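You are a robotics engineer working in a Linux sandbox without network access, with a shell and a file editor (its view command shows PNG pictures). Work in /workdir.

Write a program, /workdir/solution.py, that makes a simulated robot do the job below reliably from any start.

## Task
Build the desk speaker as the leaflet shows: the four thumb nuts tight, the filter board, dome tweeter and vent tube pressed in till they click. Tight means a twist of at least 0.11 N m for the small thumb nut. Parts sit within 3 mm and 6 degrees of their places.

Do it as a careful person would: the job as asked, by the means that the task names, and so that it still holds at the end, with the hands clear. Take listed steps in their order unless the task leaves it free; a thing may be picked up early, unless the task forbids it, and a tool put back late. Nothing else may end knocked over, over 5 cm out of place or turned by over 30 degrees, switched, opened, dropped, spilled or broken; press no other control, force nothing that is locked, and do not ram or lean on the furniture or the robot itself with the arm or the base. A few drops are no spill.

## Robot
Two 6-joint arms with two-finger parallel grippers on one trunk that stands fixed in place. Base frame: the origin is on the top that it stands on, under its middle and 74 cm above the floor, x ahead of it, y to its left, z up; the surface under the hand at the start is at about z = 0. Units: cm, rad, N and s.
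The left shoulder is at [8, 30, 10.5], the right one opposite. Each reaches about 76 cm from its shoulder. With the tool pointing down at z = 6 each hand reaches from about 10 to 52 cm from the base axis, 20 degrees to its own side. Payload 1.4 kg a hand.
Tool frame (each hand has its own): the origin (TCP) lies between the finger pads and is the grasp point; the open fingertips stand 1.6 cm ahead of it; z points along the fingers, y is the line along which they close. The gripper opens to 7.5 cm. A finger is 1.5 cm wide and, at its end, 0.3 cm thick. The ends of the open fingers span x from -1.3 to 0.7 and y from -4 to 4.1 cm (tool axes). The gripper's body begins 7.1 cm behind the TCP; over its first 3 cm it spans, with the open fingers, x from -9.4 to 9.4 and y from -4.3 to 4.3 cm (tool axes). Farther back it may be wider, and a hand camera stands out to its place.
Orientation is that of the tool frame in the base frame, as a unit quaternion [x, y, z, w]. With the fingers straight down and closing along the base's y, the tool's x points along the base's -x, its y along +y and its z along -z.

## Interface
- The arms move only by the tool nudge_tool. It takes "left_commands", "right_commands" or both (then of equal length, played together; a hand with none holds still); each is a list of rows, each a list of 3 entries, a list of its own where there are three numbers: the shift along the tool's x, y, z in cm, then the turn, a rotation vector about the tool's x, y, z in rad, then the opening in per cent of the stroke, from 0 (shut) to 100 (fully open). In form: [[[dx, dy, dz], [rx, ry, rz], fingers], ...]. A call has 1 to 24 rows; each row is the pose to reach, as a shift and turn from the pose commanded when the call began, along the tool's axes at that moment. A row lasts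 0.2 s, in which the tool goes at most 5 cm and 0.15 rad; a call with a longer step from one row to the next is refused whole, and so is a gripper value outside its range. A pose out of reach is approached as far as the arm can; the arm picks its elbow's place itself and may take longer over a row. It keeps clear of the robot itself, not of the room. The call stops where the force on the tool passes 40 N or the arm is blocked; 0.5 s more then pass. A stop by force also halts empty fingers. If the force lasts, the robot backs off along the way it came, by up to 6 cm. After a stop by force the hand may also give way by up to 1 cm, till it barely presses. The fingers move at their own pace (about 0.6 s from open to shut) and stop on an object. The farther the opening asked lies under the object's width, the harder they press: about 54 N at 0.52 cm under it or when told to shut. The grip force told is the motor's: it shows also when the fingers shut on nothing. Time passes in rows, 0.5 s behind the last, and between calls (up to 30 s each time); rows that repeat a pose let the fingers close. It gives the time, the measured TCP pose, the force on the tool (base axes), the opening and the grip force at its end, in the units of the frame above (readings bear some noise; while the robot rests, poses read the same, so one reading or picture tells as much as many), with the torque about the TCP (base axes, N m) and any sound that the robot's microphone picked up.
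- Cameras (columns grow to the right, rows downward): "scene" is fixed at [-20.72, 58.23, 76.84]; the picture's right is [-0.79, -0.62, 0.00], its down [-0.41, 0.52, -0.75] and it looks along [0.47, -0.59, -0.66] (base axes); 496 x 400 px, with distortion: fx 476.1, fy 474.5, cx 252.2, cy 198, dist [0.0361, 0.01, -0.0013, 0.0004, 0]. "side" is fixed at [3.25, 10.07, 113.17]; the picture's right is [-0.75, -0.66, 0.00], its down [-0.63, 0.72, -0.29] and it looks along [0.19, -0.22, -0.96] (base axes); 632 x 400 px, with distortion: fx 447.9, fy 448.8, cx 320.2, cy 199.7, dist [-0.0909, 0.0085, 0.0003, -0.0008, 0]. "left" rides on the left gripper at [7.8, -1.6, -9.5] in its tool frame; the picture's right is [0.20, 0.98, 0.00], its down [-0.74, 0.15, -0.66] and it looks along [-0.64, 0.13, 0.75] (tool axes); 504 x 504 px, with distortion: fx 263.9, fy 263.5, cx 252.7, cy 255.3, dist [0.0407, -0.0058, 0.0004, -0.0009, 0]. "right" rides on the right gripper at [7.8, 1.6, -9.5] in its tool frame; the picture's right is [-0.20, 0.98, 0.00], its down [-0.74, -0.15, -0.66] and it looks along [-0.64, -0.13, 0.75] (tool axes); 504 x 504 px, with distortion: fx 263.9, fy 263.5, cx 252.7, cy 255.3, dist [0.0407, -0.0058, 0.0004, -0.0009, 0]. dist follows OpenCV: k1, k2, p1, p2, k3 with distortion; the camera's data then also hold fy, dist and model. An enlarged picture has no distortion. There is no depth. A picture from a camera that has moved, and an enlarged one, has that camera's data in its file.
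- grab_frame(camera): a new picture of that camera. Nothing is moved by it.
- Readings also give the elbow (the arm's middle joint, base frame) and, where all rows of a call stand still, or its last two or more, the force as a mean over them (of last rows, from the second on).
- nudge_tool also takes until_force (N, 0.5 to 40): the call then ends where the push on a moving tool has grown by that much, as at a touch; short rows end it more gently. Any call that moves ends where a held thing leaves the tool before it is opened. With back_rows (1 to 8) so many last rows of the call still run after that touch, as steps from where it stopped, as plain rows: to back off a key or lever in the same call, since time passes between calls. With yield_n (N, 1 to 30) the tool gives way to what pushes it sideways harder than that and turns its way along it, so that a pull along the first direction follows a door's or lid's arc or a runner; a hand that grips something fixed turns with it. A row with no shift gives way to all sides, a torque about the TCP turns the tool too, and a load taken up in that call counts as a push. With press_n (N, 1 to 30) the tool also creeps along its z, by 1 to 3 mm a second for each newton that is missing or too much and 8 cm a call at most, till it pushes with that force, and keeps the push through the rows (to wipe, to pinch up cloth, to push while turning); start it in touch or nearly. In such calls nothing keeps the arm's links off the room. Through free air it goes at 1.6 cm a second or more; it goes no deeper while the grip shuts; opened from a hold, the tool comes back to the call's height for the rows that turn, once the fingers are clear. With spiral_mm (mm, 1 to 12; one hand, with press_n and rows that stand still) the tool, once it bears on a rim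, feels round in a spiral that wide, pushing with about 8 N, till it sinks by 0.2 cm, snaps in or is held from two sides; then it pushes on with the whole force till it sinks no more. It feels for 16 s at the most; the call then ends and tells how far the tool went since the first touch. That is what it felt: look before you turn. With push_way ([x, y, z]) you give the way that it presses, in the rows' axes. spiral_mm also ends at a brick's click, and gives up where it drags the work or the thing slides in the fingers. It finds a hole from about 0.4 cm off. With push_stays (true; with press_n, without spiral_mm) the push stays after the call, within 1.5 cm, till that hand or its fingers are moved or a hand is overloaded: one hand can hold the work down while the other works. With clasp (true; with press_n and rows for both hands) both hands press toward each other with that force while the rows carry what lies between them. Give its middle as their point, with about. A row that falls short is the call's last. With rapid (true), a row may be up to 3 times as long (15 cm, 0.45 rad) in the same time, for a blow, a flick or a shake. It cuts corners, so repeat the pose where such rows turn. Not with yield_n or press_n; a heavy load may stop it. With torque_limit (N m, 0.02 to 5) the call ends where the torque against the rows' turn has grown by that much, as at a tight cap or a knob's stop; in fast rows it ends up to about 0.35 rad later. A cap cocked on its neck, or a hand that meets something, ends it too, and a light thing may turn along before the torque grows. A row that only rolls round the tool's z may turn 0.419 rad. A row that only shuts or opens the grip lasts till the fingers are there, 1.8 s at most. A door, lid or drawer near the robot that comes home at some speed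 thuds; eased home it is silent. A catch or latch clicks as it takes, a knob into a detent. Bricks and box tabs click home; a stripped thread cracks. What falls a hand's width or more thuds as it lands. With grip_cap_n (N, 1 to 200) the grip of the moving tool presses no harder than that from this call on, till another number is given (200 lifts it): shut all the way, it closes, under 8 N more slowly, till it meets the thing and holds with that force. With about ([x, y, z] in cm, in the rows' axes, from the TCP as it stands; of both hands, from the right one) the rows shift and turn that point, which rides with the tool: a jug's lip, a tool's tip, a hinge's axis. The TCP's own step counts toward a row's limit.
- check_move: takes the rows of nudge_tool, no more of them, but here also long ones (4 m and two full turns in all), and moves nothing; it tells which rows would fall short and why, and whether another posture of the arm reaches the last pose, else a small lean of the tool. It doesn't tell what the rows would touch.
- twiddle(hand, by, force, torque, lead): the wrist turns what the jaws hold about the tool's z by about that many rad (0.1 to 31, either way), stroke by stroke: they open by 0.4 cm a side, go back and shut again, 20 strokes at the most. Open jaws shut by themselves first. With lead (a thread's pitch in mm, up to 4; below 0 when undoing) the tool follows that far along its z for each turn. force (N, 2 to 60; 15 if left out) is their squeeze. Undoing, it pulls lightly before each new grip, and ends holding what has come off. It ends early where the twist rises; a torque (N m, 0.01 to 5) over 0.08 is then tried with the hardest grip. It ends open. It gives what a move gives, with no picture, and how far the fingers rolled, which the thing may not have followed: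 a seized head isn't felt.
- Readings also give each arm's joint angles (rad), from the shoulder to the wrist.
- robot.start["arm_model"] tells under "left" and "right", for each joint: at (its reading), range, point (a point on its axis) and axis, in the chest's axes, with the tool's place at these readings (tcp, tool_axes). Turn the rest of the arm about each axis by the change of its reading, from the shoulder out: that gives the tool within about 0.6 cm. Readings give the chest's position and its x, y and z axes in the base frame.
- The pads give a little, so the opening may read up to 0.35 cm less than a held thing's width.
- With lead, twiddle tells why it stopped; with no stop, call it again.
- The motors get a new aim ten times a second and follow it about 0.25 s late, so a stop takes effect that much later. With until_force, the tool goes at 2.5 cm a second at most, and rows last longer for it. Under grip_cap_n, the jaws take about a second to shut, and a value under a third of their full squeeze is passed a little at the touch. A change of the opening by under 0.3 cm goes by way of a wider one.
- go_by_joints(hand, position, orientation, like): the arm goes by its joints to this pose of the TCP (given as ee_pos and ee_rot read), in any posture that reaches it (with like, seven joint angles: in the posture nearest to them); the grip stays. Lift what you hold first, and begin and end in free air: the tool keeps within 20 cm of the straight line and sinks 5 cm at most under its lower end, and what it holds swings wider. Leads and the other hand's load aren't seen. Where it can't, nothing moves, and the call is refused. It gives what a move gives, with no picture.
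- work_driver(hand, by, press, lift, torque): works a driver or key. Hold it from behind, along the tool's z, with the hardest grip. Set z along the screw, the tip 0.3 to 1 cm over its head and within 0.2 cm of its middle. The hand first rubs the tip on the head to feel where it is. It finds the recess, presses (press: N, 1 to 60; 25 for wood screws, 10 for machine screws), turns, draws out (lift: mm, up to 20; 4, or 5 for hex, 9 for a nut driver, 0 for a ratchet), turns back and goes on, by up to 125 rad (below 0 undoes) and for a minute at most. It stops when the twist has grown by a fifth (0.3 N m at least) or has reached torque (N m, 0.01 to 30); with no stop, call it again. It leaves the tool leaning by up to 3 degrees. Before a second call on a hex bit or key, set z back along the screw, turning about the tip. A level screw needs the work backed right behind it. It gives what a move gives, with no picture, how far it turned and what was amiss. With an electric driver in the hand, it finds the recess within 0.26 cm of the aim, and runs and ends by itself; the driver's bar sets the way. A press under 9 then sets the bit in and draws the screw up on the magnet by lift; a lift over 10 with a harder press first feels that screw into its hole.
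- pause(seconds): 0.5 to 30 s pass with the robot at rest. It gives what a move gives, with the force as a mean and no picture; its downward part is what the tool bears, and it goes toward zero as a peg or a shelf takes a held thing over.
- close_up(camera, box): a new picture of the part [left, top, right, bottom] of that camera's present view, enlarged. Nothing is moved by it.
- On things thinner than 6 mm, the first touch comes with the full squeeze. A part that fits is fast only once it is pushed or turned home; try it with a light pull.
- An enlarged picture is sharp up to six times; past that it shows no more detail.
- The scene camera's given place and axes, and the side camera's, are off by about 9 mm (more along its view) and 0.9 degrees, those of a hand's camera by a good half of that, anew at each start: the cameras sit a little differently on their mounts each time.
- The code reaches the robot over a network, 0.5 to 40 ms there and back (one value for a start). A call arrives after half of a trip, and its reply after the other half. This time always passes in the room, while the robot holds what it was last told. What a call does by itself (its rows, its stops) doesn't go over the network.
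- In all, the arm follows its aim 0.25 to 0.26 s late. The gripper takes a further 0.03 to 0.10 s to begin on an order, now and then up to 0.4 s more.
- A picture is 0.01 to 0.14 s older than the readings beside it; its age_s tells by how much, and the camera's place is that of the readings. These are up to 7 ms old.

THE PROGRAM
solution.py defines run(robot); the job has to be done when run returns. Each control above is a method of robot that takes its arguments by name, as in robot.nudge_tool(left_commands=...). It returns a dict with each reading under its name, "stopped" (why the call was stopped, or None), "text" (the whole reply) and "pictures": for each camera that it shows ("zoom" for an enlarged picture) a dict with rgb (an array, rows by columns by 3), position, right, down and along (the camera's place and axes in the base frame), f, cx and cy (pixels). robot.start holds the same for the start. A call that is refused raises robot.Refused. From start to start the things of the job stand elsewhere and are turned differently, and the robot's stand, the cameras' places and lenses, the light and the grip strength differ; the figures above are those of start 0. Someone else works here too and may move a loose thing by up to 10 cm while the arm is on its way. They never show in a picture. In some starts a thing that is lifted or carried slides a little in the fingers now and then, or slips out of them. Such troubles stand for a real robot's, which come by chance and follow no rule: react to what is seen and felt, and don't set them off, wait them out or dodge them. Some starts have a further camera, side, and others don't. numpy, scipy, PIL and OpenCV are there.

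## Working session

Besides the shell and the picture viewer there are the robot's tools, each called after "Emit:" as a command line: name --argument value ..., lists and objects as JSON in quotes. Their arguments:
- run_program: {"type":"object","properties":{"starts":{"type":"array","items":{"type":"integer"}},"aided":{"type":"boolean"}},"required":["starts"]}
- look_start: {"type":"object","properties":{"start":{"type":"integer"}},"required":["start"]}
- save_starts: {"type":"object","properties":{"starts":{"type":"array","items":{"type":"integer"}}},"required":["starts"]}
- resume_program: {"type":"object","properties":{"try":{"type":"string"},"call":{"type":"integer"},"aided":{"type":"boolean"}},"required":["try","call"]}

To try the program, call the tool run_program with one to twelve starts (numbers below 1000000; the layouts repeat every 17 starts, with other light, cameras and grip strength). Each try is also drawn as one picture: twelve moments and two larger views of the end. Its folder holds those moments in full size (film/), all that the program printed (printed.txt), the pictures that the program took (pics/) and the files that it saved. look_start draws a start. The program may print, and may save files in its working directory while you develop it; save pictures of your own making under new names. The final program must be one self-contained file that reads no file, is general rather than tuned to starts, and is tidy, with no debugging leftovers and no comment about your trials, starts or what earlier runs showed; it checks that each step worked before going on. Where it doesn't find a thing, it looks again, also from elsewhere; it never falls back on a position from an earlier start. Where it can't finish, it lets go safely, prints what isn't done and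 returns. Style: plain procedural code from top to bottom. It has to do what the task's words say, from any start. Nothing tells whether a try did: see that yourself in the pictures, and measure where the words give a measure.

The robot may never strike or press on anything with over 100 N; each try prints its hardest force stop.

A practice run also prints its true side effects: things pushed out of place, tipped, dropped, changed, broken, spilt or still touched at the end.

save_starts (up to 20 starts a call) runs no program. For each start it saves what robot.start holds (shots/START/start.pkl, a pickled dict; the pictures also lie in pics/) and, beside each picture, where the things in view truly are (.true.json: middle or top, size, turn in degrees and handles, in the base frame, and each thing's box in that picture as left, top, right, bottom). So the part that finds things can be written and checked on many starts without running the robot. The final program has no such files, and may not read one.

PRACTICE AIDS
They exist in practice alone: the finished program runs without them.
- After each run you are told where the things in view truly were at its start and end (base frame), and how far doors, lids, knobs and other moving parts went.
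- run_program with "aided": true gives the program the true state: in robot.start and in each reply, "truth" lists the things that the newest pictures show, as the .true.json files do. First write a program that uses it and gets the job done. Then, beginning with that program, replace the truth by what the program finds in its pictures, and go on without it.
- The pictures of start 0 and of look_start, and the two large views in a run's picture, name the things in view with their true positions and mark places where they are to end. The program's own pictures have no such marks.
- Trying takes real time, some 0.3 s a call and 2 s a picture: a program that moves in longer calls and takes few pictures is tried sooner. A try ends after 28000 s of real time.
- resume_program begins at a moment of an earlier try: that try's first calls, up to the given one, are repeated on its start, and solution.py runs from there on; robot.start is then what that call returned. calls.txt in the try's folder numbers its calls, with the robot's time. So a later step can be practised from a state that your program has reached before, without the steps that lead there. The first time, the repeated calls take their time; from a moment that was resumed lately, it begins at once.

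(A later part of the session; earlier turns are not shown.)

```bash
cd /workdir/src; cat 9hold.py
```

```text
# ---------------------------------------------------------------- taking, carrying and putting down

def look(hand, thing, margin=1.0, shifts=(0,)):
    return sight(snap(hand, around(thing, margin)), thing, 0.4, shifts)


def find_again(hand, thing):
    """Looks round for a thing that isn't where it was: first from here, then from elsewhere."""
    if thing["state"] != "missing":
        lose(thing)
    observe(snap(hand))
    return survey(lambda: thing["state"] != "missing")


def settle(hand, T, point, near, tries=3):
    """Lands the tool at a pose, and again while a point that rides with it is farther off than that. Returns how far off it is."""
    for _ in range(tries):
        free = land(hand, T)
        error = apply(T, point) - apply(where(W[hand]), point)
        note("settle", error, np.degrees(untwist(inv(where(W[hand])) @ T)[3:]))  #DEV
        if not free or np.linalg.norm(error * (1, 1, 0.7)) < near:
            break
    return np.linalg.norm(error)


def take(thing, way):
    """Picks a thing up in the planned way. False if it has moved or the grip failed."""
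    hand, arm = way["hand"], W[way["hand"]]
    use(hand)
    arm["opening"], expected = way["opening"], where(thing)
    if not travel(hand, readings_for(hand, backed(thing, where(thing) @ way["grip"]))):
        thing["failed"].append((hand, way["way"]))
        return False
    seen = look(hand, thing, 2.0, (0.15, 0.8))
    if seen is None:
        observe(snap(hand), LANDMARKS)
    if seen is False or thing["state"] == "missing" or seen is None and (thing["kind"] in LANDMARKS or doubt(arm, thing) > 0.4):
        thing["failed"].append((hand, way["way"]))
        find_again(hand, thing)
        return False
    change = untwist(inv(expected) @ where(thing))
    if np.linalg.norm(change[:3]) > 2 or np.linalg.norm(change[3:]) > 0.15:
        return False
    if np.linalg.norm(change[:3]) > 0.5:
        shift(hand, backed(thing, where(thing) @ way["grip"]))
    there = land(hand, at(0, 0, 0.4) @ where(thing) @ way["grip"])
    if way["width"] < 2 or thing["kind"] == "baffle":
        look(hand, thing, margin=0.5)
    there = there and settle(hand, where(thing) @ way["grip"], (0, 0, 1.2), 0.1) < 0.6
    if not there or not -0.45 < set_fingers(hand, 0)[hand + "_finger_gap"] - way["width"] < (0.5 if thing["kind"] == "baffle" else 0.2):
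        set_fingers(hand, way["opening"])
        shift(hand, backed(thing, where(thing) @ way["grip"]))
        loosen(thing, resting(where(thing), 0.5, 0.1, 0.1, 0.01))
        thing["failed"].append((hand, way["way"]))
        if not seen:
            find_again(hand, thing)
        return False
    thing["origin"] = where(thing)
    hold(hand, thing, way)
    rise(hand, 4, 1.0)
    sag = (arm["aimed"] - chain(hand, arm["q"])[-1])[2, 3]
    if sag > 0.9 and not has_slipped(hand):
        take_up_sag(hand)
        rise(hand, sag, 1.0)
    return check_load(hand)


def hold(hand, thing, way):
    """Notes that the fingers have closed on a thing, which centres it between them and squares it to them."""
    arm = W[hand]
    off = untwist(relative(arm, thing)[0] @ way["grip"]) * (1, 0, 1, 0, 1, 0)
    A = adjoint(way["grip"])
    put(thing, arm, twist(off) @ inv(way["grip"]), A @ np.diag(np.square([0.08, 0.03, 0.08, 0.015, 0.03, 0.02])) @ A.T + 1e-6 * np.eye(6))
    thing.update(state="held", way=way, slid=False)
    thing.pop("share", None)
    arm["load"] = thing


def scattered_fit(view, body, others, T, cov, best):
    """Betters a fit by beginning it anew from many poses, at first all round the expected one and then ever nearer the best."""
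    for spread, count in ((1.0, 12), (0.5, 7), (0.25, 4)):
        middle = T if spread == 1 else best[1]
        for x in spread * W["rng"].standard_normal((count, 6)) @ np.linalg.cholesky(cov).T:
            fitted, information, share = refine(view, body, middle @ twist(x), T, cov, others)
            change = untwist(inv(T) @ fitted)
            if share > best[0] + 0.02 and change @ np.linalg.solve(cov, change) < 16 and agreement(view, body, fitted, others)[2] > 0.5:
                best = share, fitted, information, 1
    return best


def check_load(hand, view=None):
    """Sees how the load sits in the fingers, where it may have slid. False if it is gone."""
    arm, thing = W[hand], W[hand]["load"]
    if has_slipped(hand):
        note("dropped", thing["kind"])  #DEV
        arm["load"] = None
        put(thing, None, where(thing), [1] * 6)
        lose(thing)
        return False
    view, A = view or snap(hand, around(thing, 0.8)), adjoint(inv(relative(arm, thing)[0]) @ at(0, 0, 1.2))
    creep, slide = (A @ np.diag(np.square([x, 0.01, x, 0.004, turn, 0.004])) @ A.T for x, turn in ((0.025, 0.008), (0.35, 0.12)))
    loosen(thing, creep)
    others, (T, _, cov) = scene_of(view, thing), relative(view["camera"], thing)
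    fit = best_fit(view, thing, others, T, cov, 0.4, 30)
    if fit[0] < 0.85 * thing.get("share", 1):
        other = best_fit(view, thing, others, T, cov + slide, 0.5, 16)
        if other[0] < 0.78 and (thing["slid"] or other[0] > fit[0] + 0.12 or fit[0] < 0.7 * min(0.7, thing.get("share", 1))):
            other = scattered_fit(view, thing["shape"], others, T, cov + slide, other)
        if other[0] > max(0.38, fit[0] + (0.06 if thing["slid"] else 0.12)):
            note("SLID", thing["kind"], untwist(inv(T) @ other[1]), f"share {other[0]:.2f}")  #DEV
            loosen(thing, slide)
            fit, thing["slid"] = other, True
    if fit[0] > 0.27:
        accept(view, thing, fit, others)
    if not thing["slid"]:
        thing.setdefault("share", max(0.5, fit[0]))
    return True


def tool_for(hand, T):
    """The tool's pose that brings its load to a pose."""
    return T @ inv(relative(W[hand], W[hand]["load"])[0])


def let_go(hand, height):
    """Opens the fingers and lifts the hand off its load."""
    thing = W[hand]["load"]
    set_fingers(hand, thing["way"]["opening"] - 0.4)
    put(thing, None, where(thing), [0.1] * 3 + [0.01] * 3)
    thing["state"], W[hand]["load"] = "loose", None
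    rise(hand, height)
    take_up_sag(hand)


def set_down(hand, goal):
    """Stands the load on the bench."""
    thing = W[hand]["load"]
    if not travel(hand, readings_for(hand, tool_for(hand, at(0, 0, 3) @ goal))) or not check_load(hand):
        return False
    land(hand, tool_for(hand, at(0, 0, 0.6) @ goal))
    shift(hand, tool_for(hand, at(0, 0, -0.4) @ goal), 0.25)
    shift(hand, where(W[hand]))
    let_go(hand, 4)
    T = upright(where(thing) @ inv(goal), 0) @ goal
    put(thing, None, T, resting(T, 0.25, 0.05, *((0.3, 0.03) if goal[2, 3] > 0.3 else ())))
    return True


def put_away(hand):
    """Stands a load that couldn't be fitted on a free spot, or else where it came from, so that it can be taken another way."""
    thing, bodies = W[hand]["load"], obstacles(hand, arms=False)
    if not check_load(hand):
        return True
    thing["failed"].append((hand, thing["way"]["way"]))
    stops = (at(x, y, 0, yaw) for x, y, _ in free_spots(thing)[:150] for yaw in np.arange(0, 2 * np.pi, np.pi / 4))
    for stop in stops:
        tools = [tool_for(hand, at(0, 0, z) @ stop) for z in (0, 3)]
        if strain(hand, tools) and is_clear(hand, tools, thing["way"]["opening"], bodies) and has_room(thing, stop, bodies):
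            if set_down(hand, stop) or not W[hand]["load"] or not check_load(hand):
                return True
            break
    return set_down(hand, thing["origin"]) or not W[hand]["load"] or not check_load(hand)


def drag(thing):
    """Draws a part that is too far off nearer by its rim. False if there is no way to."""
    way = thing["kind"] in RIMS and plan_drag(thing)
    note("DRAG", thing["kind"], way and (way[0], way[2][:3, 3]))  #DEV
    if not way:
        return False
    (hand, pinch, move), opening = way, RIMS[thing["kind"]][2]
    use(hand)
    W[hand]["opening"], expected = opening, where(thing)
    if not travel(hand, readings_for(hand, expected @ pinch @ at(0, 0, -4))):
        return False
    for back in (4, 1.6):
        land(hand, where(thing) @ pinch @ at(0, 0, -back))
        if look(hand, thing, 2.0, (0.15, 0.8)) is False or np.linalg.norm(where(thing)[:3, 3] - expected[:3, 3]) > 2.5:
            return find_again(hand, thing)
    settle(hand, where(thing) @ pinch @ at(0, 0, -1.2), (0, 0, 1.6), 0.1)
    shift(hand, where(thing) @ pinch, 0.25)
    if set_fingers(hand, 0, grip_cap_n=15)[hand + "_finger_gap"] > 0.15:
        start = where(W[hand])
        shift(hand, move @ start, 0.7)
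        T = at(*(where(W[hand]) - start)[:2, 3], 0) @ where(thing)
        put(thing, None, T, resting(T, 0.8, 0.2))
    set_fingers(hand, opening, grip_cap_n=200)
    shift(hand, where(W[hand]) @ at(0, 0, -4), 0.6)
    return look(hand, thing, 3.0, (0.15, 2)) or find_again(hand, thing)


def bring_near(cabinet):
    """Carries the cabinet to where a hand can work in it from above, if it stands too far off for that."""
    for _ in range(4):
        if not survey(lambda: cabinet["state"] != "missing") or min(np.linalg.norm((where(cabinet)[:3, 3] - BASE[hand])[:2]) for hand in HANDS) < 39:
            return
        way = next((way for way in (choose(cabinet, where(cabinet), stop, 4) for stop in islice(stops_for(cabinet, 2.5), 40)) if way), None)
        note("BRING", way and (way["hand"], round(np.degrees(way["way"][1])), way["goal"][:3, 3]))  #DEV
        if way is None:
            return
        if take(cabinet, way) and set_down(way["hand"], way["goal"]):
            find_work(way["hand"])
        elif W[way["hand"]]["load"]:
            put_away(way["hand"])
```

```bash
cd /workdir/src; cat 9job.py
```

```text
# ---------------------------------------------------------------- the job

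# The leaflet's steps: the part, what it goes on, its place there, the heights above that place from which it is
# lowered and at which the fit begins, and the force that seats it.
STEPS = [("board", "cabinet", (6.2, 0, 1.2), 7.0, 0.38, 14), ("ring", "cabinet", (-4.6, 0, 1.2), 7.0, 2.0, 8),
         ("brace", "cabinet", (1.8, 0, 1.2), 7.0, 6.0, 8),
         *[("dowel", "cabinet", (10.3 * a, 5.8 * b, 5.4), 3.0, 1.8, 6) for a, b in CORNERS],
         ("baffle", "cabinet", (0, 0, 7.2), 2.5, 1.2, 10), ("driver", "baffle", (-4.6, 0, -2.42), 5.5, 1.4, 8),
         *[("nut", "baffle", (-4.6 + 3.32 * a, 3.32 * b, 2.1), 1.9, 0.5, 3) for a, b in CORNERS],
         ("tube", "baffle", (6.2, -3.4, -2.4), 4.6, 3.6, 14), ("tweeter", "baffle", (6.2, 2.7, -0.6), 2.8, 1.8, 14)]
CLICKING = ("board", "tube", "tweeter")
# Where the fingertips can press a part home: the height of its top, and by how much they open less than for its grip.
TOPS = {"board": (2.6, 0.9), "ring": (2.2, 1.5), "brace": (5.9, 0.9), "dowel": (3.0, 0.9), "baffle": (1.2, 1.4), "tube": (4.5, 0.85), "tweeter": (2.7, 1.0)}
# For the nuts: the fingers' opening between strokes, the turn in rad down to the seat, and the twist in N m that has to be felt.
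NUT_OPENING, THREAD, TIGHT = 3.8, 38.5, 0.2
# Parts without a chamfer can be tipped in, a corner first: that corner, the lean toward it and how far it starts inside.
TIPPING = {"board": ((2, 2.8), (0.07, 0.05), 0.3), "brace": ((0.45, 5.75), (0.17, 0.035), 0.3),
           "tube": ((1.06, 1.06), (0.1, 0.1), 0.22), "tweeter": ((1.2, 1.2), (0.1, 0.1), 0.22)}


def look_at_work(view, shifts=(0,)):
    """Fits the speaker in a picture, if need be where it has been moved to. Tells whether it was seen."""
    seen = sight(view, work(), 0.4, shifts)
    for thing in known("fitted") + [one("cabinet")]:
        if thing is not work() and thing["kind"] in LANDMARKS:
            sight(view, thing)
    return seen


def other_views(hand, margin):
    """Enlarged pictures of the speaker from the other cameras that have it in view."""
    for name, camera in W["cameras"].items():
        middle = apply(inv(where(camera)) @ where(work()), work()["shape"]["middle"])
        if name != hand and middle[2] > 10 and in_view(camera, project(camera, middle), 20):
            yield snap(name, around(work(), margin))


def find_work(hand):
    """Makes sure of where the speaker stands, with the other cameras if the hand's own can't tell."""
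    return look_at_work(snap(hand), (0.1, 1, 5)) or any(look_at_work(view, (0.1, 1, 5)) for view in other_views(hand, 9))


def misfit(job):
    """Shift and turn of the part from its place."""
    return untwist(inv(job["place"]) @ relative(job["host"], job["thing"])[0])


def aim(job, height, sideways=(0, 0), turn=(0, 0, 0), pivot=(0, 0)):
    """The tool's pose with the part turned about a point of its foot, and that point so high over its place."""
    mouth = where(job["host"]) @ job["place"] @ at(*np.add(pivot, sideways), height)
    return tool_for(job["hand"], mouth @ twist((0, 0, 0, *turn)) @ inv(at(*pivot, 0)))


def inspect(job, thorough):
    """Looks at the part in the fingers and at where it is to go. False if the part is gone."""
    view = snap(job["hand"], around(job["thing"], 1.5))
    seen = look_at_work(view)
    if not check_load(job["hand"], view):
        return False
    for view in other_views(job["hand"], 2.5) if thorough and not seen else ():
        if look_at_work(view, (0.1, 1)):
            loosen(dict(slot=W[job["hand"]]["states"][SLACK]), 3 * SLACK_SPREAD)
            sight(view, job["thing"])
    return True


def drop_in(job, off):
    """Lowers the part straight onto its hole."""
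    hand, entry = job["hand"], job["entry"]
    settle(hand, aim(job, entry + 0.3, off), relative(W[hand], job["thing"])[0][:3, 3], 0.07)
    shift(hand, aim(job, entry - 0.8, off), 0.25)


def tip_in(job):
    """Dips a corner of the part into its hole, slides it against the far side and rights the part there."""
    hand, entry, (corner, lean, inset) = job["hand"], job["entry"], TIPPING[job["thing"]["kind"]]
    points, bodies, ways = hand_points(hand, W[hand]["gap"]), obstacles(hand), []
    for side in np.array(CORNERS):
        turn, pivot = np.array([-side[1] * lean[1], side[0] * lean[0], 0]), side * corner
        script = [(0.4, -inset, 1), (-0.8, -inset, 1), (-0.8, 0.7, 1), (-0.95, 0.5, -0.1), (-1.1, 0, 0)]
        tools = [aim(job, entry + height, side * push, turn * share, pivot) for height, push, share in script]
        qs = [readings_for(hand, T) for T in tools]
        room = min(10 * min(joint_room(q) for q in qs), clearance(hand, qs[:1], points, bodies, tools[:1])[0], 0.5)
        ways.append((room + W["rng"].uniform(0, 0.15), tools))
    tools = max(ways, key=lambda way: way[0])[1]
    land(hand, tools[0])
    poses = [as_read(hand, T) for T in tools]
    nudge(hand, [T for a, b, count in zip(poses, poses[1:], (5, 7, 9, 3)) for T in between(a, b, count)])


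def enter(job, attempt):
    """Starts the part in its hole. False if it stays on the rim or is gone."""
    hand, entry = job["hand"], job["entry"]
    land(hand, aim(job, entry + 0.6))
    if attempt in (2, 5):
        find_work(hand)
    if not inspect(job, attempt > 0):
        return False
    if job["thing"]["kind"] in TIPPING and attempt % 3:
        tip_in(job)
    else:
        drop_in(job, W["rng"].normal(0, 0.035 * max(0, min(attempt - 1, 4)), 2))
    off = misfit(job)
    note("ENTER", job["thing"]["kind"], attempt, off[:3] - (0, 0, entry), np.degrees(off[3:]))  #DEV
    depth = 0.5 if job["thing"]["kind"] == "brace" else min(0.3, 0.55 * entry)
    return off[2] < entry - depth and np.linalg.norm(off[:2]) < 0.3


def bear_down(hand, T, force):
    """Pushes down past a pose until the tool bears with that force, and eases off short of pulling."""
    left = shift(hand, at(0, 0, -0.3 - force / 7) @ T, 0.5, until_force=force)[hand + "_ft_force"][2]
    if left > 7:
        nudge(hand, between(W[hand]["aimed"], at(0, 0, (left - 4) / 9) @ W[hand]["aimed"], 3))


def press_on(job, force):
    """Presses on the part's top with the fingertips. Returns how high over its place they stopped."""
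    hand, thing, way = job["hand"], job["thing"], job["thing"]["way"]
    top, inset = TOPS[thing["kind"]]
    T = where(job["host"]) @ job["place"] @ at(0, 0, top - way["way"][0][2]) @ way["grip"]
    set_fingers(hand, max(0.1, way["width"] - inset))
    settle(hand, at(0, 0, max(0, misfit(job)[2]) + 0.6) @ T, (0, 0, 1.6), 0.12, 2)
    bear_down(hand, T, force)
    *aside, height = apply(where(W[hand]), (0, 0, 1.6)) - apply(T, (0, 0, 1.6))
    note("PRESS", thing["kind"], force, height, W["clicked"])  #DEV
    shift(hand, at(0, 0, 1.2) @ T, 0.6)
    set_fingers(hand, way["opening"] - 0.4)
    rise(hand, max(0, job["high"] - top + way["way"][0][2] - 1.2))
    return height if np.linalg.norm(aside) < 0.6 else -1.0


def find_placed(job, height, dropped):
    """Looks for the part about so high over its place, and round about if it isn't there or has fallen."""
    thing, host = job["thing"], job["host"]
    put(thing, host, job["place"] @ at(0, 0, height), [0.03, 0.03, 0.3, 0.01, 0.01, 0.01])
    view = snap(job["hand"], around(thing, 2.5))
    look_at_work(view)
    seen = sight(view, thing)
    if seen is False or dropped and not seen:
        put(thing, host, job["place"] @ at(0, 0, job["entry"] / 2), [0.7, 0.7, 0.2 + job["entry"] / 2, 0.1, 0.1, 0.15])
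        seen = sight(view, thing, 0.5) or seen
        if not seen:
            put(thing, host, job["place"], [0.03, 0.03, 0.3, 0.01, 0.01, 0.01])
    if seen is None and (dropped or thing["kind"] in LANDMARKS):
        seen = any(sight(view, thing) for view in other_views(job["hand"], 2.5)) or None
    return seen


def seat(job, height, dropped):
    """Checks a part that is over its place and out of the fingers, and presses it home if need be. Tells whether it is home."""
    thing, kind = job["thing"], job["thing"]["kind"]
    thing["state"] = "loose"
    for presses in range(4):
        seen, off = find_placed(job, max(height, 0), dropped and not presses), misfit(job)
        note("PLACED", kind, seen, off[:3], np.degrees(off[3:]), W["clicked"], truth_place(thing))  #DEV
        clicked = W["clicked"] and kind in CLICKING
        if not clicked and (seen is False or not seen and (height < -0.8 or dropped and kind not in ("dowel", "ring", *CLICKING))):
            lose(thing)
            break
        if not clicked and (np.linalg.norm(off[:2]) > 0.3 or off[2] > job["entry"] + 0.3):
            break
        if kind in CLICKING:
            home = (presses or off[2] < 0.07) if clicked else presses > 1 and seen and off[2] < 0.05
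        else:
            home = off[2] < 0.5 if presses or kind not in TOPS else seen and off[2] < 0.15
        if home:
            put(thing, job["host"], job["place"], [0.03, 0.03, 0.05, 0.003, 0.003, 0.01])
            thing["state"] = "fitted"
        if home or presses == 3 or kind not in TOPS:
            break
        height = press_on(job, job["force"] + 4 + 7 * presses)
    return thing["state"] == "fitted"


def insert(hand, step, place):
    """Brings the load over its place and seats it. False if it isn't there in the end."""
    kind, host, _, high, entry, force = step
    job = dict(hand=hand, thing=W[hand]["load"], host=one(host), place=place, high=high, entry=entry, force=force)
    W["clicked"] = False
    for _ in range(3):
        above = aim(job, high)
        if not travel(hand, readings_for(hand, above)):
            if has_slipped(hand) and np.linalg.norm((where(job["thing"]) - where(job["host"]) @ place)[:2, 3]) < 2:
                break
            return False
        find_work(hand)
        if not check_load(hand) or np.linalg.norm(aim(job, high)[:3, 3] - above[:3, 3]) < 1:
            break
    if high - entry > 2 and W[hand]["load"] and not has_slipped(hand):
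        land(hand, aim(job, high))
    for attempt in range(8):
        if W[hand]["load"] and not has_slipped(hand) and enter(job, attempt):
            bear_down(hand, aim(job, 0), force)
            if misfit(job)[2] > 0.9 and inspect(job, False):
                bear_down(hand, aim(job, 0), 1.5 * force)
            if W[hand]["load"] and not has_slipped(hand):
                height = misfit(job)[2]
                note("PUSH", kind, misfit(job)[:3], np.degrees(misfit(job)[3:]))  #DEV
                if height < max(1.0, 0.4 * entry) or W["clicked"] or attempt > 5:
                    let_go(hand, high)
                    return seat(job, height / 2, False)
                note("JAM", kind)  #DEV
                job["thing"].update(slid=True, share=1)
        if has_slipped(hand):
            check_load(hand)
        if not W[hand]["load"]:
            rise(hand, max(0, high - entry))
            take_up_sag(hand)
            set_fingers(hand, job["thing"]["way"]["opening"])
            return seat(job, 0, True)
        shift(hand, aim(job, entry + 0.6, misfit(job)[:2]), 0.6)
    shift(hand, aim(job, high))
    return False


def nut_tool(turning, angle, height=0.0):
    """The tool's pose with its fingertips round a nut, just over the driver's rim, turned clockwise by an angle."""
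    return where(one("baffle")) @ turning["seat"] @ at(0, 0, height, -angle) @ grip_pose((0, 0, 0.6, 0), turning["tilt"], 0)


def widest_swing(nut, seat):
    """The hand and tilt that can turn a nut farthest in one stroke, with the angles at which that begins and ends."""
    angles, offers = np.arange(96) * np.pi / 24, []
    for hand in HANDS:
        points, bodies = hand_points(hand, NUT_OPENING), obstacles(hand, nut, arms=False)
        for tilt in TILTS[np.abs(TILTS) < 0.6]:
            turning = dict(hand=hand, tilt=tilt, seat=seat, nut=nut)
            tools = np.array([nut_tool(turning, angle) for angle in angles[:48]])
            qs = np.array([rough_readings(hand, T) for T in tools])
            good = np.array([joint_room(q) > 0.06 for q in qs])
            if good.any():
                good[good] = clearance(hand, qs[good], points, bodies, tools[good]) > 0
            for arc in np.split(angles, np.nonzero(~np.tile(good, 2))[0]):
                arc = arc[1:]
                entries = [a for a in arc if joint_room(rough_readings(hand, nut_tool(turning, a, 2.4))) > 0.04]
                if len(arc) > 4 and entries:
                    merit = len(arc) - 12 * abs(tilt) + (hand == W["working"]) - 8 * nut["failed"].count((hand, (None, tilt, 0)))
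                    offers.append((merit, dict(turning, first=arc[0], last=arc[-1], angle=entries[len(entries) // 2])))
    return max(offers, key=lambda offer: offer[0])[1] if offers else None


def stroke(turning, first, last, grip):
    """Goes back with open fingers, grips the nut and turns it, pressing lightly. Returns the twist then felt, or None."""
    hand = turning["hand"]
    back, forth = (np.linspace(a, b, 2 + int(abs(b - a) / 0.42)) for a, b in ((turning["angle"], first), (first, last)))
    poses = [as_read(hand, nut_tool(turning, a)) for a in [*back, first]] + [as_read(hand, nut_tool(turning, a, -0.15)) for a in forth[1:]]
    reply = nudge(hand, [W[hand]["aimed"]] + poses[1:], [NUT_OPENING] * len(back) + [0] * len(forth), rapid=True, grip_cap_n=grip)
    turning["angle"] = last
    note("STROKE", f"{last - first:.2f}", grip, reply[hand + "_moment"], apply(inv(nut_tool(turning, last)) @ where(W[hand]), (0, 0, 1.6)))  #DEV
    return reply[hand + "_moment"][2] if reply["whole"] and W[hand]["gap"] > 1.4 else None


def run_down(turning):
    """Spins a nut down with a light grip, then tightens it with a firm one; the fingers slip before the thread is harmed."""
    nut, first, last, firm = turning["nut"], turning["first"], turning["last"], 0
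    for _ in range(90):
        if nut["to go"] > 0:
            felt = stroke(turning, first, min(last, first + nut["to go"] + 0.5), 22)
            nut["to go"] -= last - first
        else:
            felt = stroke(turning, (first + last) / 2 - 0.3, (first + last) / 2 + 0.3, min(54, 42 + 4 * firm))
            firm += 1
            nut["tight"] = nut["tight"] + 1 if felt and felt > TIGHT else nut["tight"]
            nut["to go"] = 4 if firm % 3 == 0 and not nut["tight"] else 0
        if felt is None or nut["tight"] >= 2 or firm > 13:
            break


def tighten(nut, seat):
    """Screws down a nut that rests on its stud. True when it lies on the driver's rim and has been felt to be tight."""
    nut.update({"to go": THREAD, "tight": 0, "failed": []})
    for _ in range(4):
        turning = widest_swing(nut, seat)
        if turning is None:
            return False
        hand = turning["hand"]
        note("SWING", hand, turning["tilt"], turning["last"] - turning["first"])  #DEV
        nut["failed"].append((hand, (None, turning["tilt"], 0)))
        use(hand)
        W[hand]["opening"] = NUT_OPENING
        if not travel(hand, readings_for(hand, nut_tool(turning, turning["angle"], 2.4))):
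            continue
        find_work(hand)
        if look(hand, nut, 1.5) is False:
            lose(nut)
            return False
        for height in (1.6, 0.1):
            land(hand, nut_tool(turning, turning["angle"], height))
            view = snap(hand, around(nut, 1.5))
            look_at_work(view)
            sight(view, nut)
        run_down(turning)
        set_fingers(hand, NUT_OPENING, grip_cap_n=200)
        rise(hand, 2.4)
        put(nut, one("baffle"), seat, [0.03, 0.03, 0.3, 0.005, 0.005, 0.01])
        view = snap(hand, around(nut, 2.0))
        look_at_work(view)
        sight(view, nut)
        raised = (inv(seat) @ relative(one("baffle"), nut)[0])[2, 3]
        note("TIGHTENED", nut["tight"], raised, truth_place(nut))  #DEV
        if nut["tight"] >= 2 and raised < 0.3:
            return True
        nut.update({"to go": max(nut["to go"], THREAD * raised / 0.5), "tight": 0})
    return False


def find_another(kind):
    """Looks for one more part of a kind, since what was taken for one may be something else."""
    if kind in LANDMARKS or kind == "brace":
        return False
    if not any(thing["kind"] == kind for thing in known("missing")):
        W["things"].append(unfound(kind))
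    spare = next(thing for thing in known("missing") if thing["kind"] == kind)
    spare["astray"], W["unseen"] = True, np.maximum(W["unseen"], 0.5)
    return survey(lambda: spare["state"] != "missing", 16)


def next_move(step):
    """The handiest part for a step that can be moved toward its place and the way to do it, or None twice."""
    goal = where(one(step[1])) @ at(*step[2])
    for thing in sorted(loose(step[0]), key=lambda thing: np.linalg.norm(where(thing)[:3, 3] - goal[:3, 3]) + 15 * len(thing["failed"])):
        way = plan(thing, goal, step[3])
        if step[0] == "dowel" and is_lying(thing) and not (way and way["final"]):
            T = where(thing) @ pose(ry(np.pi) @ rz(np.pi), (0, 0, 3))
            put(thing, None, T, resting(T, 0.3, 0.1))
            way = plan(thing, goal, step[3])
        note("PLAN", step[0], way and (way["hand"], GRIPS[step[0]].index(way["way"][0]), round(np.degrees(way["way"][1])), way["way"][2], way["final"], round(float(way["cost"]), 2)))  #DEV
        if way:
            return thing, way
    return None, None


def do_step(step):
    """Fetches a part and fits it, beginning anew where that fails."""
    kind, host = step[0], one(step[1])
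    overlook()
    if not known("fitted"):
        bring_near(host)
    for attempt in range(14):
        if attempt in (6, 10):
            find_another(kind)
        if not survey(lambda: host["state"] != "missing" and loose(kind)):
            return False
        thing, way = next_move(step)
        if way is None:
            if any(drag(thing) for thing in loose(kind)) or find_another(kind):
                continue
            return False
        hand, place = way["hand"], inv(where(host)) @ way["goal"]
        if take(thing, way) and (insert(hand, step, place) if way["final"] else set_down(hand, way["goal"])):
            if way["final"] and (kind != "nut" or tighten(thing, at(*step[2]) @ at(0, 0, -0.5))):
                return True
            if thing["state"] == "fitted":
                return False
        elif W[hand]["load"] and not put_away(hand):
            return False
    return False


def get_ready(robot):
    """Calibrates and finds the parts. A thing moved meanwhile would pass for a fault of the arms, so then it starts over."""
    for _ in range(3):
        begin(robot)
        calibrate()
        if not W["disturbed"]:
            break
    survey(lambda: not known("missing"), 14)
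    W["begun"] = True


def clear_hands():
    """Puts down whatever is still held and lifts the hands away."""
    for hand in HANDS:
        if W[hand]["load"] and not put_away(hand):
            print("The", W[hand]["load"]["kind"], "is still in the", hand, "hand: there is no safe place for it within reach.")
    use(None)


def run(robot):
    done = 0
    try:
        if resumed(robot): done = W["step"]  #DEV
        if not DEV["resume"]: get_ready(robot)  #DEV
        get_ready(robot)  #FINAL
        while done < len(STEPS) and do_step(STEPS[done]):  #FINAL
        while done < min(len(STEPS), DEV["stop"]) and (done in DEV["skip"].get(START, ()) or checkpoint(done) or do_step(STEPS[done]) or go_on(done)):  #DEV
            done += 1
        clear_hands()
    except (robot.Refused, np.linalg.LinAlgError) as error:
        print("Stopped:", error)
        note("FAILED", "exception", __import__("traceback").format_exc())  #DEV
        clear_hands()
    finally:  #DEV
        note_end()  #DEV
    print("The speaker is built." if done == len(STEPS) else "Not done: " + ", ".join(step[0] for step in STEPS[done:]) + ".")
```

```bash
cd /workdir/src; cat 2shapes.py 7survey.py
```

```text
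# ---------------------------------------------------------------- shapes

# Colours as (lightness, red - green, blue - green) of the logarithms, with their spreads.
COLOURS = {
    "mat": ((-0.07, -0.205, -0.18), (0.3, 0.033, 0.033)),
    "oak": ((0.1, 0.21, -0.5), (0.45, 0.08, 0.12)),
    "walnut": ((-0.45, 0.28, -0.28), (0.42, 0.09, 0.09)),
    "pale": ((0.25, 0.19, -0.34), (0.38, 0.06, 0.08)),
    "ply": ((0.35, 0.13, -0.21), (0.38, 0.065, 0.085)),
    "black": ((-0.65, -0.01, -0.02), (0.4, 0.05, 0.055)),
    "hole": ((-1.1, 0.3, -0.35), (0.5, 0.2, 0.22)),
    "grey": ((0.1, -0.01, 0.01), (0.3, 0.035, 0.035)),
    "slate": ((-0.35, -0.04, -0.01), (0.42, 0.045, 0.055)),
    "green": ((-0.48, -0.5, -0.32), (0.3, 0.14, 0.09)),
    "blue": ((-0.2, -0.42, 0.48), (0.3, 0.12, 0.14)),
    "copper": ((-0.5, 0.46, -0.72), (0.42, 0.14, 0.35)),
    "yellow": ((0.0, 0.15, -0.82), (0.3, 0.06, 0.14)),
    "brass": ((-0.3, 0.18, -1.0), (0.45, 0.1, 0.22)),
    "steel": ((0.15, 0.0, -0.03), (0.38, 0.05, 0.07)),
}
COLOUR_NAMES = [*COLOURS, "finger", "backdrop"]
SIDES = (-1, 1)
CORNERS = [(a, b) for a in SIDES for b in SIDES]


def solid(points, colour, hole=False):
    """A convex piece; a hole is cut out of the pieces listed before it."""
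    points = np.array(points, float)
    hull = ConvexHull(points)
    planes = hull.equations
    face, k = np.nonzero(hull.neighbors > np.arange(len(planes))[:, None])
    other = hull.neighbors[face, k]
    bent = np.sum(planes[face, :3] * planes[other, :3], 1) < 0.9999
    face, k, other = face[bent], k[bent], other[bent]
    return dict(points=points, ends=np.c_[hull.simplices[face, (k + 1) % 3], hull.simplices[face, (k + 2) % 3]],
                faces=np.stack([planes[face, :3], planes[other, :3]], 1), colour=COLOUR_NAMES.index(colour), hole=hole,
                planes=planes[np.unique(np.round(planes, 4) + 0.0, axis=0, return_index=True)[1]])


def box(xs, ys, zs, colour):
    return solid([(x, y, z) for x in xs for y in ys for z in zs], colour)


def circle(radius):
    sides = 32 if radius > 0.77 else 16
    angles = np.arange(sides) * 2 * np.pi / sides
    return np.c_[np.cos(angles), np.sin(angles)] * (1 + np.pi ** 2 / sides ** 2 / 3)


def lathe(x, y, profile, colour, hole=False):
    """A round piece from its (radius, height) profile."""
    ring = circle(max(r for r, z in profile))
    return solid([(x + r * c, y + r * s, z) for r, z in profile for c, s in ring], colour, hole)


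def bore(x, y, radius, zs, colour):
    return lathe(x, y, [(radius, z) for z in zs], colour, True)


def shape(*solids, turned=False):
    first = np.cumsum([0] + [len(s["points"]) for s in solids])
    points = np.vstack([s["points"] for s in solids])
    middle = (points.min(0) + points.max(0)) / 2
    return dict(points=points, ends=np.vstack([s["ends"] + n for s, n in zip(solids, first)]),
                faces=np.vstack([s["faces"] for s in solids]), planes=np.vstack([s["planes"] for s in solids]).astype(np.float32),
                starts=np.cumsum([0] + [len(s["planes"]) for s in solids])[:-1],
                colour=np.array([s["colour"] for s in solids]), hole=np.array([s["hole"] for s in solids]),
                lids=np.concatenate([s["hole"] & (np.abs(s["planes"][:, 2]) > 0.999) for s in solids]),
                turned=turned, middle=middle, radius=np.linalg.norm(points - middle, axis=1).max())


def cabinet_shape():
    pieces = [box((-11.5, 11.5), (-7, 7), (0, 1.2), "oak"), lathe(-4.6, 0, [(0.52, 1.2), (0.52, 2.4), (0.32, 3.2)], "pale")]
    for k in SIDES:
        pieces += [box((-9.1, 9.1), (7 * k, 5.8 * k), (1.2, 7.2), "oak"), box((11.5 * k, 10.3 * k), (-4.6, 4.6), (1.2, 7.2), "oak"),
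                   box((6.2 + 2.02 * k, 6.2 + 2.35 * k), (-3.15, 3.15), (1.2, 1.58), "hole"),
                   box((4.18, 8.22), (2.82 * k, 3.15 * k), (1.2, 1.58), "hole")]
    for a, b in CORNERS:
        pieces += [box((11.5 * a, 9.1 * a), (7 * b, 4.6 * b), (1.2, 7.2), "walnut"), bore(10.3 * a, 5.8 * b, 0.41, (5.3, 7.2), "hole"),
                   box((1.8 + 0.48 * a, 1.8 + 1.08 * a), (5.2 * b, 5.8 * b), (1.2, 6.95), "pale")]
    return shape(*pieces)


def brace_pieces(z):
    windows = [[(x, 2.6 * k + 1.52 * c, z + 2.6 + 1.52 * s) for x in (-0.45, 0.45) for c, s in circle(1.52)] for k in SIDES]
    return [box((-0.45, 0.45), (-5.75, 5.75), (z, z + 5.9), "ply")] + [solid(window, "ply", True) for window in windows]


def gripper_shape(hand, gap):
    half, side = gap / 2, 1 if hand == "right" else -1
    pieces = [box((0.68, -4), (side * (-half - 2.5), side * (3.3 - half)), (-6.2, -6.65), "finger"),
              box((-0.6, -9.4), (-4.2, 4.2), (-7.1, -14), "finger")]
    for k in SIDES:
        tip, knee, root = ([(x, k * (half + y), z) for x in (0.68, back) for y in (inner, outer)] for z, back, inner, outer in FINGER)
        pieces += [solid(tip + knee, "finger"), solid(knee + root, "finger"),
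                   box((0.68, -6.6), (k * (half + 0.52), k * (half + 2.5)), (-5.09, -5.9), "finger")]
    return shape(*pieces)


# Sections of a finger: tool z, its back edge, and its inner and outer face beyond half the opening.
FINGER = ((1.6, -0.4, -0.045, 0.33), (-0.87, -2.69, 0.107, 0.736), (-5.09, -6.6, 0.368, 2.495))
HOLDER = [box((-2.5, -0.54), (-7.5, 7.5), (0, 1.75), "pale"), box((0.54, 8.5), (-7.5, 7.5), (0, 1.75), "pale"),
          box((-0.54, 0.54), (-7.5, 7.5), (0, 0.6), "pale")] + [bore(6, 1.8 * n, 0.42, (0.6, 1.75), "hole") for n in (-3, -1, 1, 3)]
SHAPES = {
    "mat": shape(box((-300, 300), (-300, 300), (-1, 0), "mat")),
    "backdrop": shape(box((-300, 300), (-300, 300), (100, 101), "backdrop")),
    "cabinet": cabinet_shape(),
    "baffle": shape(box((-11.5, 11.5), (-7, 7), (0, 1.2), "oak"), bore(-4.6, 0, 4.04, (0, 1.2), "oak"),
                    bore(6.2, 2.7, 1.72, (0, 1.2), "oak"), bore(6.2, -3.4, 1.52, (0, 1.2), "oak"),
                    *[bore(10.3 * a, 5.8 * b, 0.42, (0, 1.2), "hole") for a, b in CORNERS],
                    *[lathe(-4.6 + 3.32 * a, 3.32 * b, [(0.225, 1.2), (0.225, 2.6)], "steel") for a, b in CORNERS]),
    "holder": shape(*HOLDER, *brace_pieces(0.6)),
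    "empty holder": shape(*HOLDER),
    "brace": shape(*brace_pieces(0)),
    "driver": shape(lathe(0, 0, [(3, 0), (3, 2)], "black"), lathe(0, 0, [(2.5, 2), (3.9, 3.62)], "black"),
                    lathe(0, 0, [(5.5, 3.62), (5.5, 4.02)], "black"), lathe(0, 0, [(1.1, 2.8), (3.245, 4.02)], "yellow", True),
                    lathe(0, 0, [(1.12, 2.8), (1.12, 5.6), (0.97, 6.15), (0.56, 6.57), (0.1, 6.72)], "copper"), turned=True),
    "board": shape(box((-2, 2), (-2.8, 2.8), (0, 0.6), "green"), box((-1.39, 1.39), (-2.29, -0.9), (0.6, 2.6), "blue"),
                   lathe(0, 1.1, [(1.4, 0.6), (1.4, 0.8)], "black"), lathe(0, 1.1, [(1.26, 0.8), (1.26, 2.4)], "copper"),
                   lathe(0, 1.1, [(1.4, 2.4), (1.4, 2.6)], "black")),
    "ring": shape(lathe(0, 0, [(2.6, 0), (2.7, 0.1), (2.7, 2.1), (2.6, 2.2)], "grey"), bore(0, 0, 0.6, (0, 2.2), "slate"), turned=True),
    "tweeter": shape(lathe(0, 0, [(1.7, 0), (1.7, 1.8)], "black"), lathe(0, 0, [(2.6, 1.8), (2.6, 2.6), (2.5, 2.7)], "black"),
                     lathe(0, 0, [(1.2, 2.1), (2, 2.7)], "black", True), lathe(0, 0, [(1.08, 2.1), (0.78, 2.35), (0.3, 2.5)], "slate"), turned=True),
    "tube": shape(lathe(0, 0, [(1.5, 0), (1.5, 3.6)], "slate"), lathe(0, 0, [(2, 3.6), (2, 4.4), (1.9, 4.5)], "slate"),
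                  lathe(0, 0, [(1.26, 3.98), (1.59, 4.5)], "slate", True), bore(0, 0, 1.26, (0, 4.03), "slate"), turned=True),
    "nut": shape(lathe(0, 0, [(0.555, 0), (0.555, 0.52)], "brass"),
                 lathe(0, 0, [(0.82, 0.52), (0.886, 0.585), (0.886, 1.335), (0.82, 1.4)], "brass"), bore(0, 0, 0.3, (0, 1.4), "brass"), turned=True),
    "dowel": shape(lathe(0, 0, [(0.285, 0), (0.39, 0.105), (0.39, 2.895), (0.285, 3)], "walnut"), turned=True),
}
# The leaflet's stand, from the middle of its front edge; it leans back.
LEAFLET = shape(solid([(x, y, z) for x, z in ((-0.5, 0), (11.5, 27), (14, 27), (20, 0)) for y in (-22, 22)], "steel"))
# The mast between the arms, and what rides on the frame of each joint.
MAST = shape(lathe(0, 0, [(4.5, 0), (4.5, 10)], "slate"), lathe(0, 0, [(2.7, 10), (2.7, 60)], "slate"))
LIMBS = (shape(box((-4, 4), (-10, 10), (-10.5, -9.5), "black"), lathe(0, 0, [(4.5, -9.5), (4.5, 4)], "black")),
         shape(box((-4, 4), (-4, 4), (-4, 30), "steel")), shape(box((-4, 28), (-3.5, 3.5), (-1, 9.5), "steel")),
         shape(box((-4, 4), (-4, 4), (-11, 3.5), "black")), shape(box((-4, 4), (-4, 4), (-5, 3), "black")))
# The room round an arm's foot that its own hand, and that the other hand, has to stay out of.
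KEEP_OUT = [shape(lathe(0, 0, [(radius, 2), (radius, top)], "black")) for radius, top in ((5.8, 11), (6.5, 25))]
# ---------------------------------------------------------------- getting to know the arms and the bench

# Reach, height, tilt and roll of the tool when its camera scans the bench.
LOOKOUTS = [(30, 22, 0.4, 0), (24, 15, 0.05, 0), (36, 24, 0.5, 0), (46, 21, 0.55, 0), (17, 14, 0, 0)]
LOOKOUTS += [(reach, height, tilt, k * roll) for k in SIDES for reach, height, tilt, roll in
             ((30, 15, 0.08, 1.9), (40, 18, 0.25, 1.3), (32, 20, 0.3, 0.9), (46, 14, 0.3, 1.6), (50, 18, 0.5, 1.5), (58, 14, 0.7, 1.5))]


def unhidden(eye, points, bodies):
    """Which points can be seen from a place."""
    return cast([(body, at(*-eye) @ T) for body, T in bodies], points - eye)[0] > 0.98


def lookouts(hand, worth, points, done, screens):
    """Clear postures for looking, best first by the worth of the points that come into view."""
    lens, found = dict(focal=264.0, centre=252.0), []
    for turn in np.arange(-2.1, 2.11, 0.3):
        for lookout in LOOKOUTS:
            q = posture(hand, turn, *lookout)
            if joint_room(q) > 0.03 and all(np.abs(q - other).max() > 0.35 for other in done):
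                camera = true_chain(hand, q)[0][-1] @ camera_mount(hand)
                seen = apply(inv(camera), points)
                u, v = project(lens, seen).T
                shown = (seen[:, 2] > 5) & (u > 20) & (u < 484) & (v > 20) & (v < np.interp(np.abs(u - 270), (60, 110, 190), (330, 250, 310)))
                shown[shown] = unhidden(camera[:3, 3], points[shown], screens)
                gain = worth[shown] @ np.interp(264 / np.linalg.norm(seen[shown], axis=1), (2.5, 6), (0, 1))
                found.append((gain / (1 + 0.08 * np.abs(q - W[hand]["q"]).sum()), q))
    body, bodies = riding_points(hand), obstacles(hand, arms=False)
    for gain, q in sorted(found, key=lambda entry: -entry[0]):
        under = apply(chain(hand, q)[-1], body[:, :3])
        if on_grid(W["sighted"] | (np.abs(CELLS[:, 1]) < 36) & (CELLS[:, 0] < 45), under).mean() > 0.6 and clearance(hand, [q], body, bodies)[0] > 1.8:
            yield gain, q


def scan(hand, offers, done):
    """Goes to the first of these lookouts that can be reached and takes in what is seen from there."""
    use(hand)
    for gain, q in offers:
        done.append(q)
        if travel(hand, q, (1.0,)):
            note("scan", hand, gain)  #DEV
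            observe(snap(hand))
            return


def find_fingers(hand):
    """Learns how the camera sits on its mount from the fingers in its picture, trying them at several distances."""
    arm, backdrop = W[hand], [(SHAPES["backdrop"], np.eye(4))]
    for opening, depths in ((7.4, np.arange(-2, 2.1, 0.15)), (2.5, (-0.1, 0, 0.1))):
        set_fingers(hand, opening)
        view = snap(hand, apply(where(arm), [(x, y * (opening / 2 + 1.5), z) for x, z in ((0.7, 3), (0.7, -4), (-4, -3)) for y in SIDES]))
        (T, _, cov), fits = relative(view["camera"], arm), []
        for _ in range(2):
            start = refine(view, arm["shape"], search(view, arm["shape"], T, 2 * cov, backdrop), T, cov, backdrop)[0]
            tips = apply(start, (0, 0, 1.2))
            fits += [refine(view, arm["shape"], at(*tips * d / np.linalg.norm(tips)) @ start, T, cov, backdrop) for d in depths]
        fitted, information, share = max(fits, key=lambda fit: fit[2])
        note("fingers", hand, f"share {share:.2f}", untwist(inv(T) @ fitted)[:3])  #DEV
        if share > 0.3:
            fuse(view["camera"], arm, fitted, information)


def overlook():
    """Checks the big things with the fixed cameras."""
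    for name in W["cameras"]:
        if name not in HANDS:
            observe(snap(name), LANDMARKS)


def calibrate():
    """Finds the big things, and learns each arm's faults by looking at them from several postures."""
    overlook()
    for hand in HANDS:
        view = snap(hand)
        note_bench(view, unexplained(view))
    for hand in HANDS:
        travel(hand, posture(hand, 0, 28, 14, 0.05))
        land(hand, where(W[hand]))
        find_fingers(hand)
        park(hand)
    for hand in HANDS:
        done = []
        for _ in range(3):
            marks = [thing for thing in known("loose") if thing["kind"] in LANDMARKS]
            points = np.vstack([around(thing, 0) for thing in marks] or [CELLS[::50]])
            scan(hand, list(islice(lookouts(hand, np.ones(len(points)), points, done, []), 12)), done)
    use(None)
    overlook()


def likely_places():
    """Points spread over the bench by how likely it is that a missing thing lies there, and the worth of each."""
    reach = np.min([np.linalg.norm(CELLS - BASE[hand], axis=1) for hand in HANDS], 0)
    company = np.min([np.linalg.norm(CELLS - where(thing)[:3, 3], axis=1) for thing in known()] + [reach + 10], 0)
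    near_mat = cv2.dilate(W["bare"].reshape(len(GRID_X), -1).astype(np.uint8), np.ones((7, 7))).ravel() > 0
    vacant = distances(CELLS + (0, 0, 0.5), obstacles("left", arms=False), 1.0) > 0.3
    total = np.cumsum(W["unseen"] * (reach < 85) * vacant * np.where(near_mat, 1, 0.25 * ~W["sighted"]) * (0.3 + np.exp(-company / 15)))
    return np.full(300, total[-1] / 300), CELLS[np.searchsorted(total, np.arange(0.5, 300) * total[-1] / 300)] + (0, 0, 0.5)


def best_tile(name, worth, points, done):
    """The place in a fixed camera's view that is most worth enlarging, and that worth."""
    camera = W["cameras"][name]
    seen = apply(inv(where(camera)), points)
    shown = in_view(camera, project(camera, seen), 0) & (cast(scene_of(dict(camera=camera)), seen)[0] > 0.98)
    for middle in done:
        shown &= np.abs(points - middle).max(1) > 14
    gains = (np.abs(points[:, None] - points).max(2) < 14) @ (worth * shown)
    return gains.max(), points[gains.argmax()]


def survey(wanted, looks=24):
    """Looks where the bench has been seen least, with whichever camera shows that best, until wanted() holds."""
    done = {name: [] for name in W["cameras"]}
    for _ in range(looks):
        if wanted():
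            break
        worth, points = likely_places()
        offers = {name: list(islice(lookouts(name, worth, points, done[name], obstacles(name, arms=False)), 5)) if name in HANDS
                  else [best_tile(name, worth, points, done[name])] for name in done}
        ease = {name: 3 if name not in HANDS else 1.3 if name == W["working"] else 1 for name in done}
        name = max(done, key=lambda name: ease[name] * offers[name][0][0] if offers[name] else 0)
        if name in HANDS:
            scan(name, offers[name], done[name])
        else:
            note("tile", name, *offers[name][0])  #DEV
            done[name].append(offers[name][0][1])
            observe(snap(name, done[name][-1] + [(13 * a, 13 * b, 0) for a, b in CORNERS]))
    return wanted()
```

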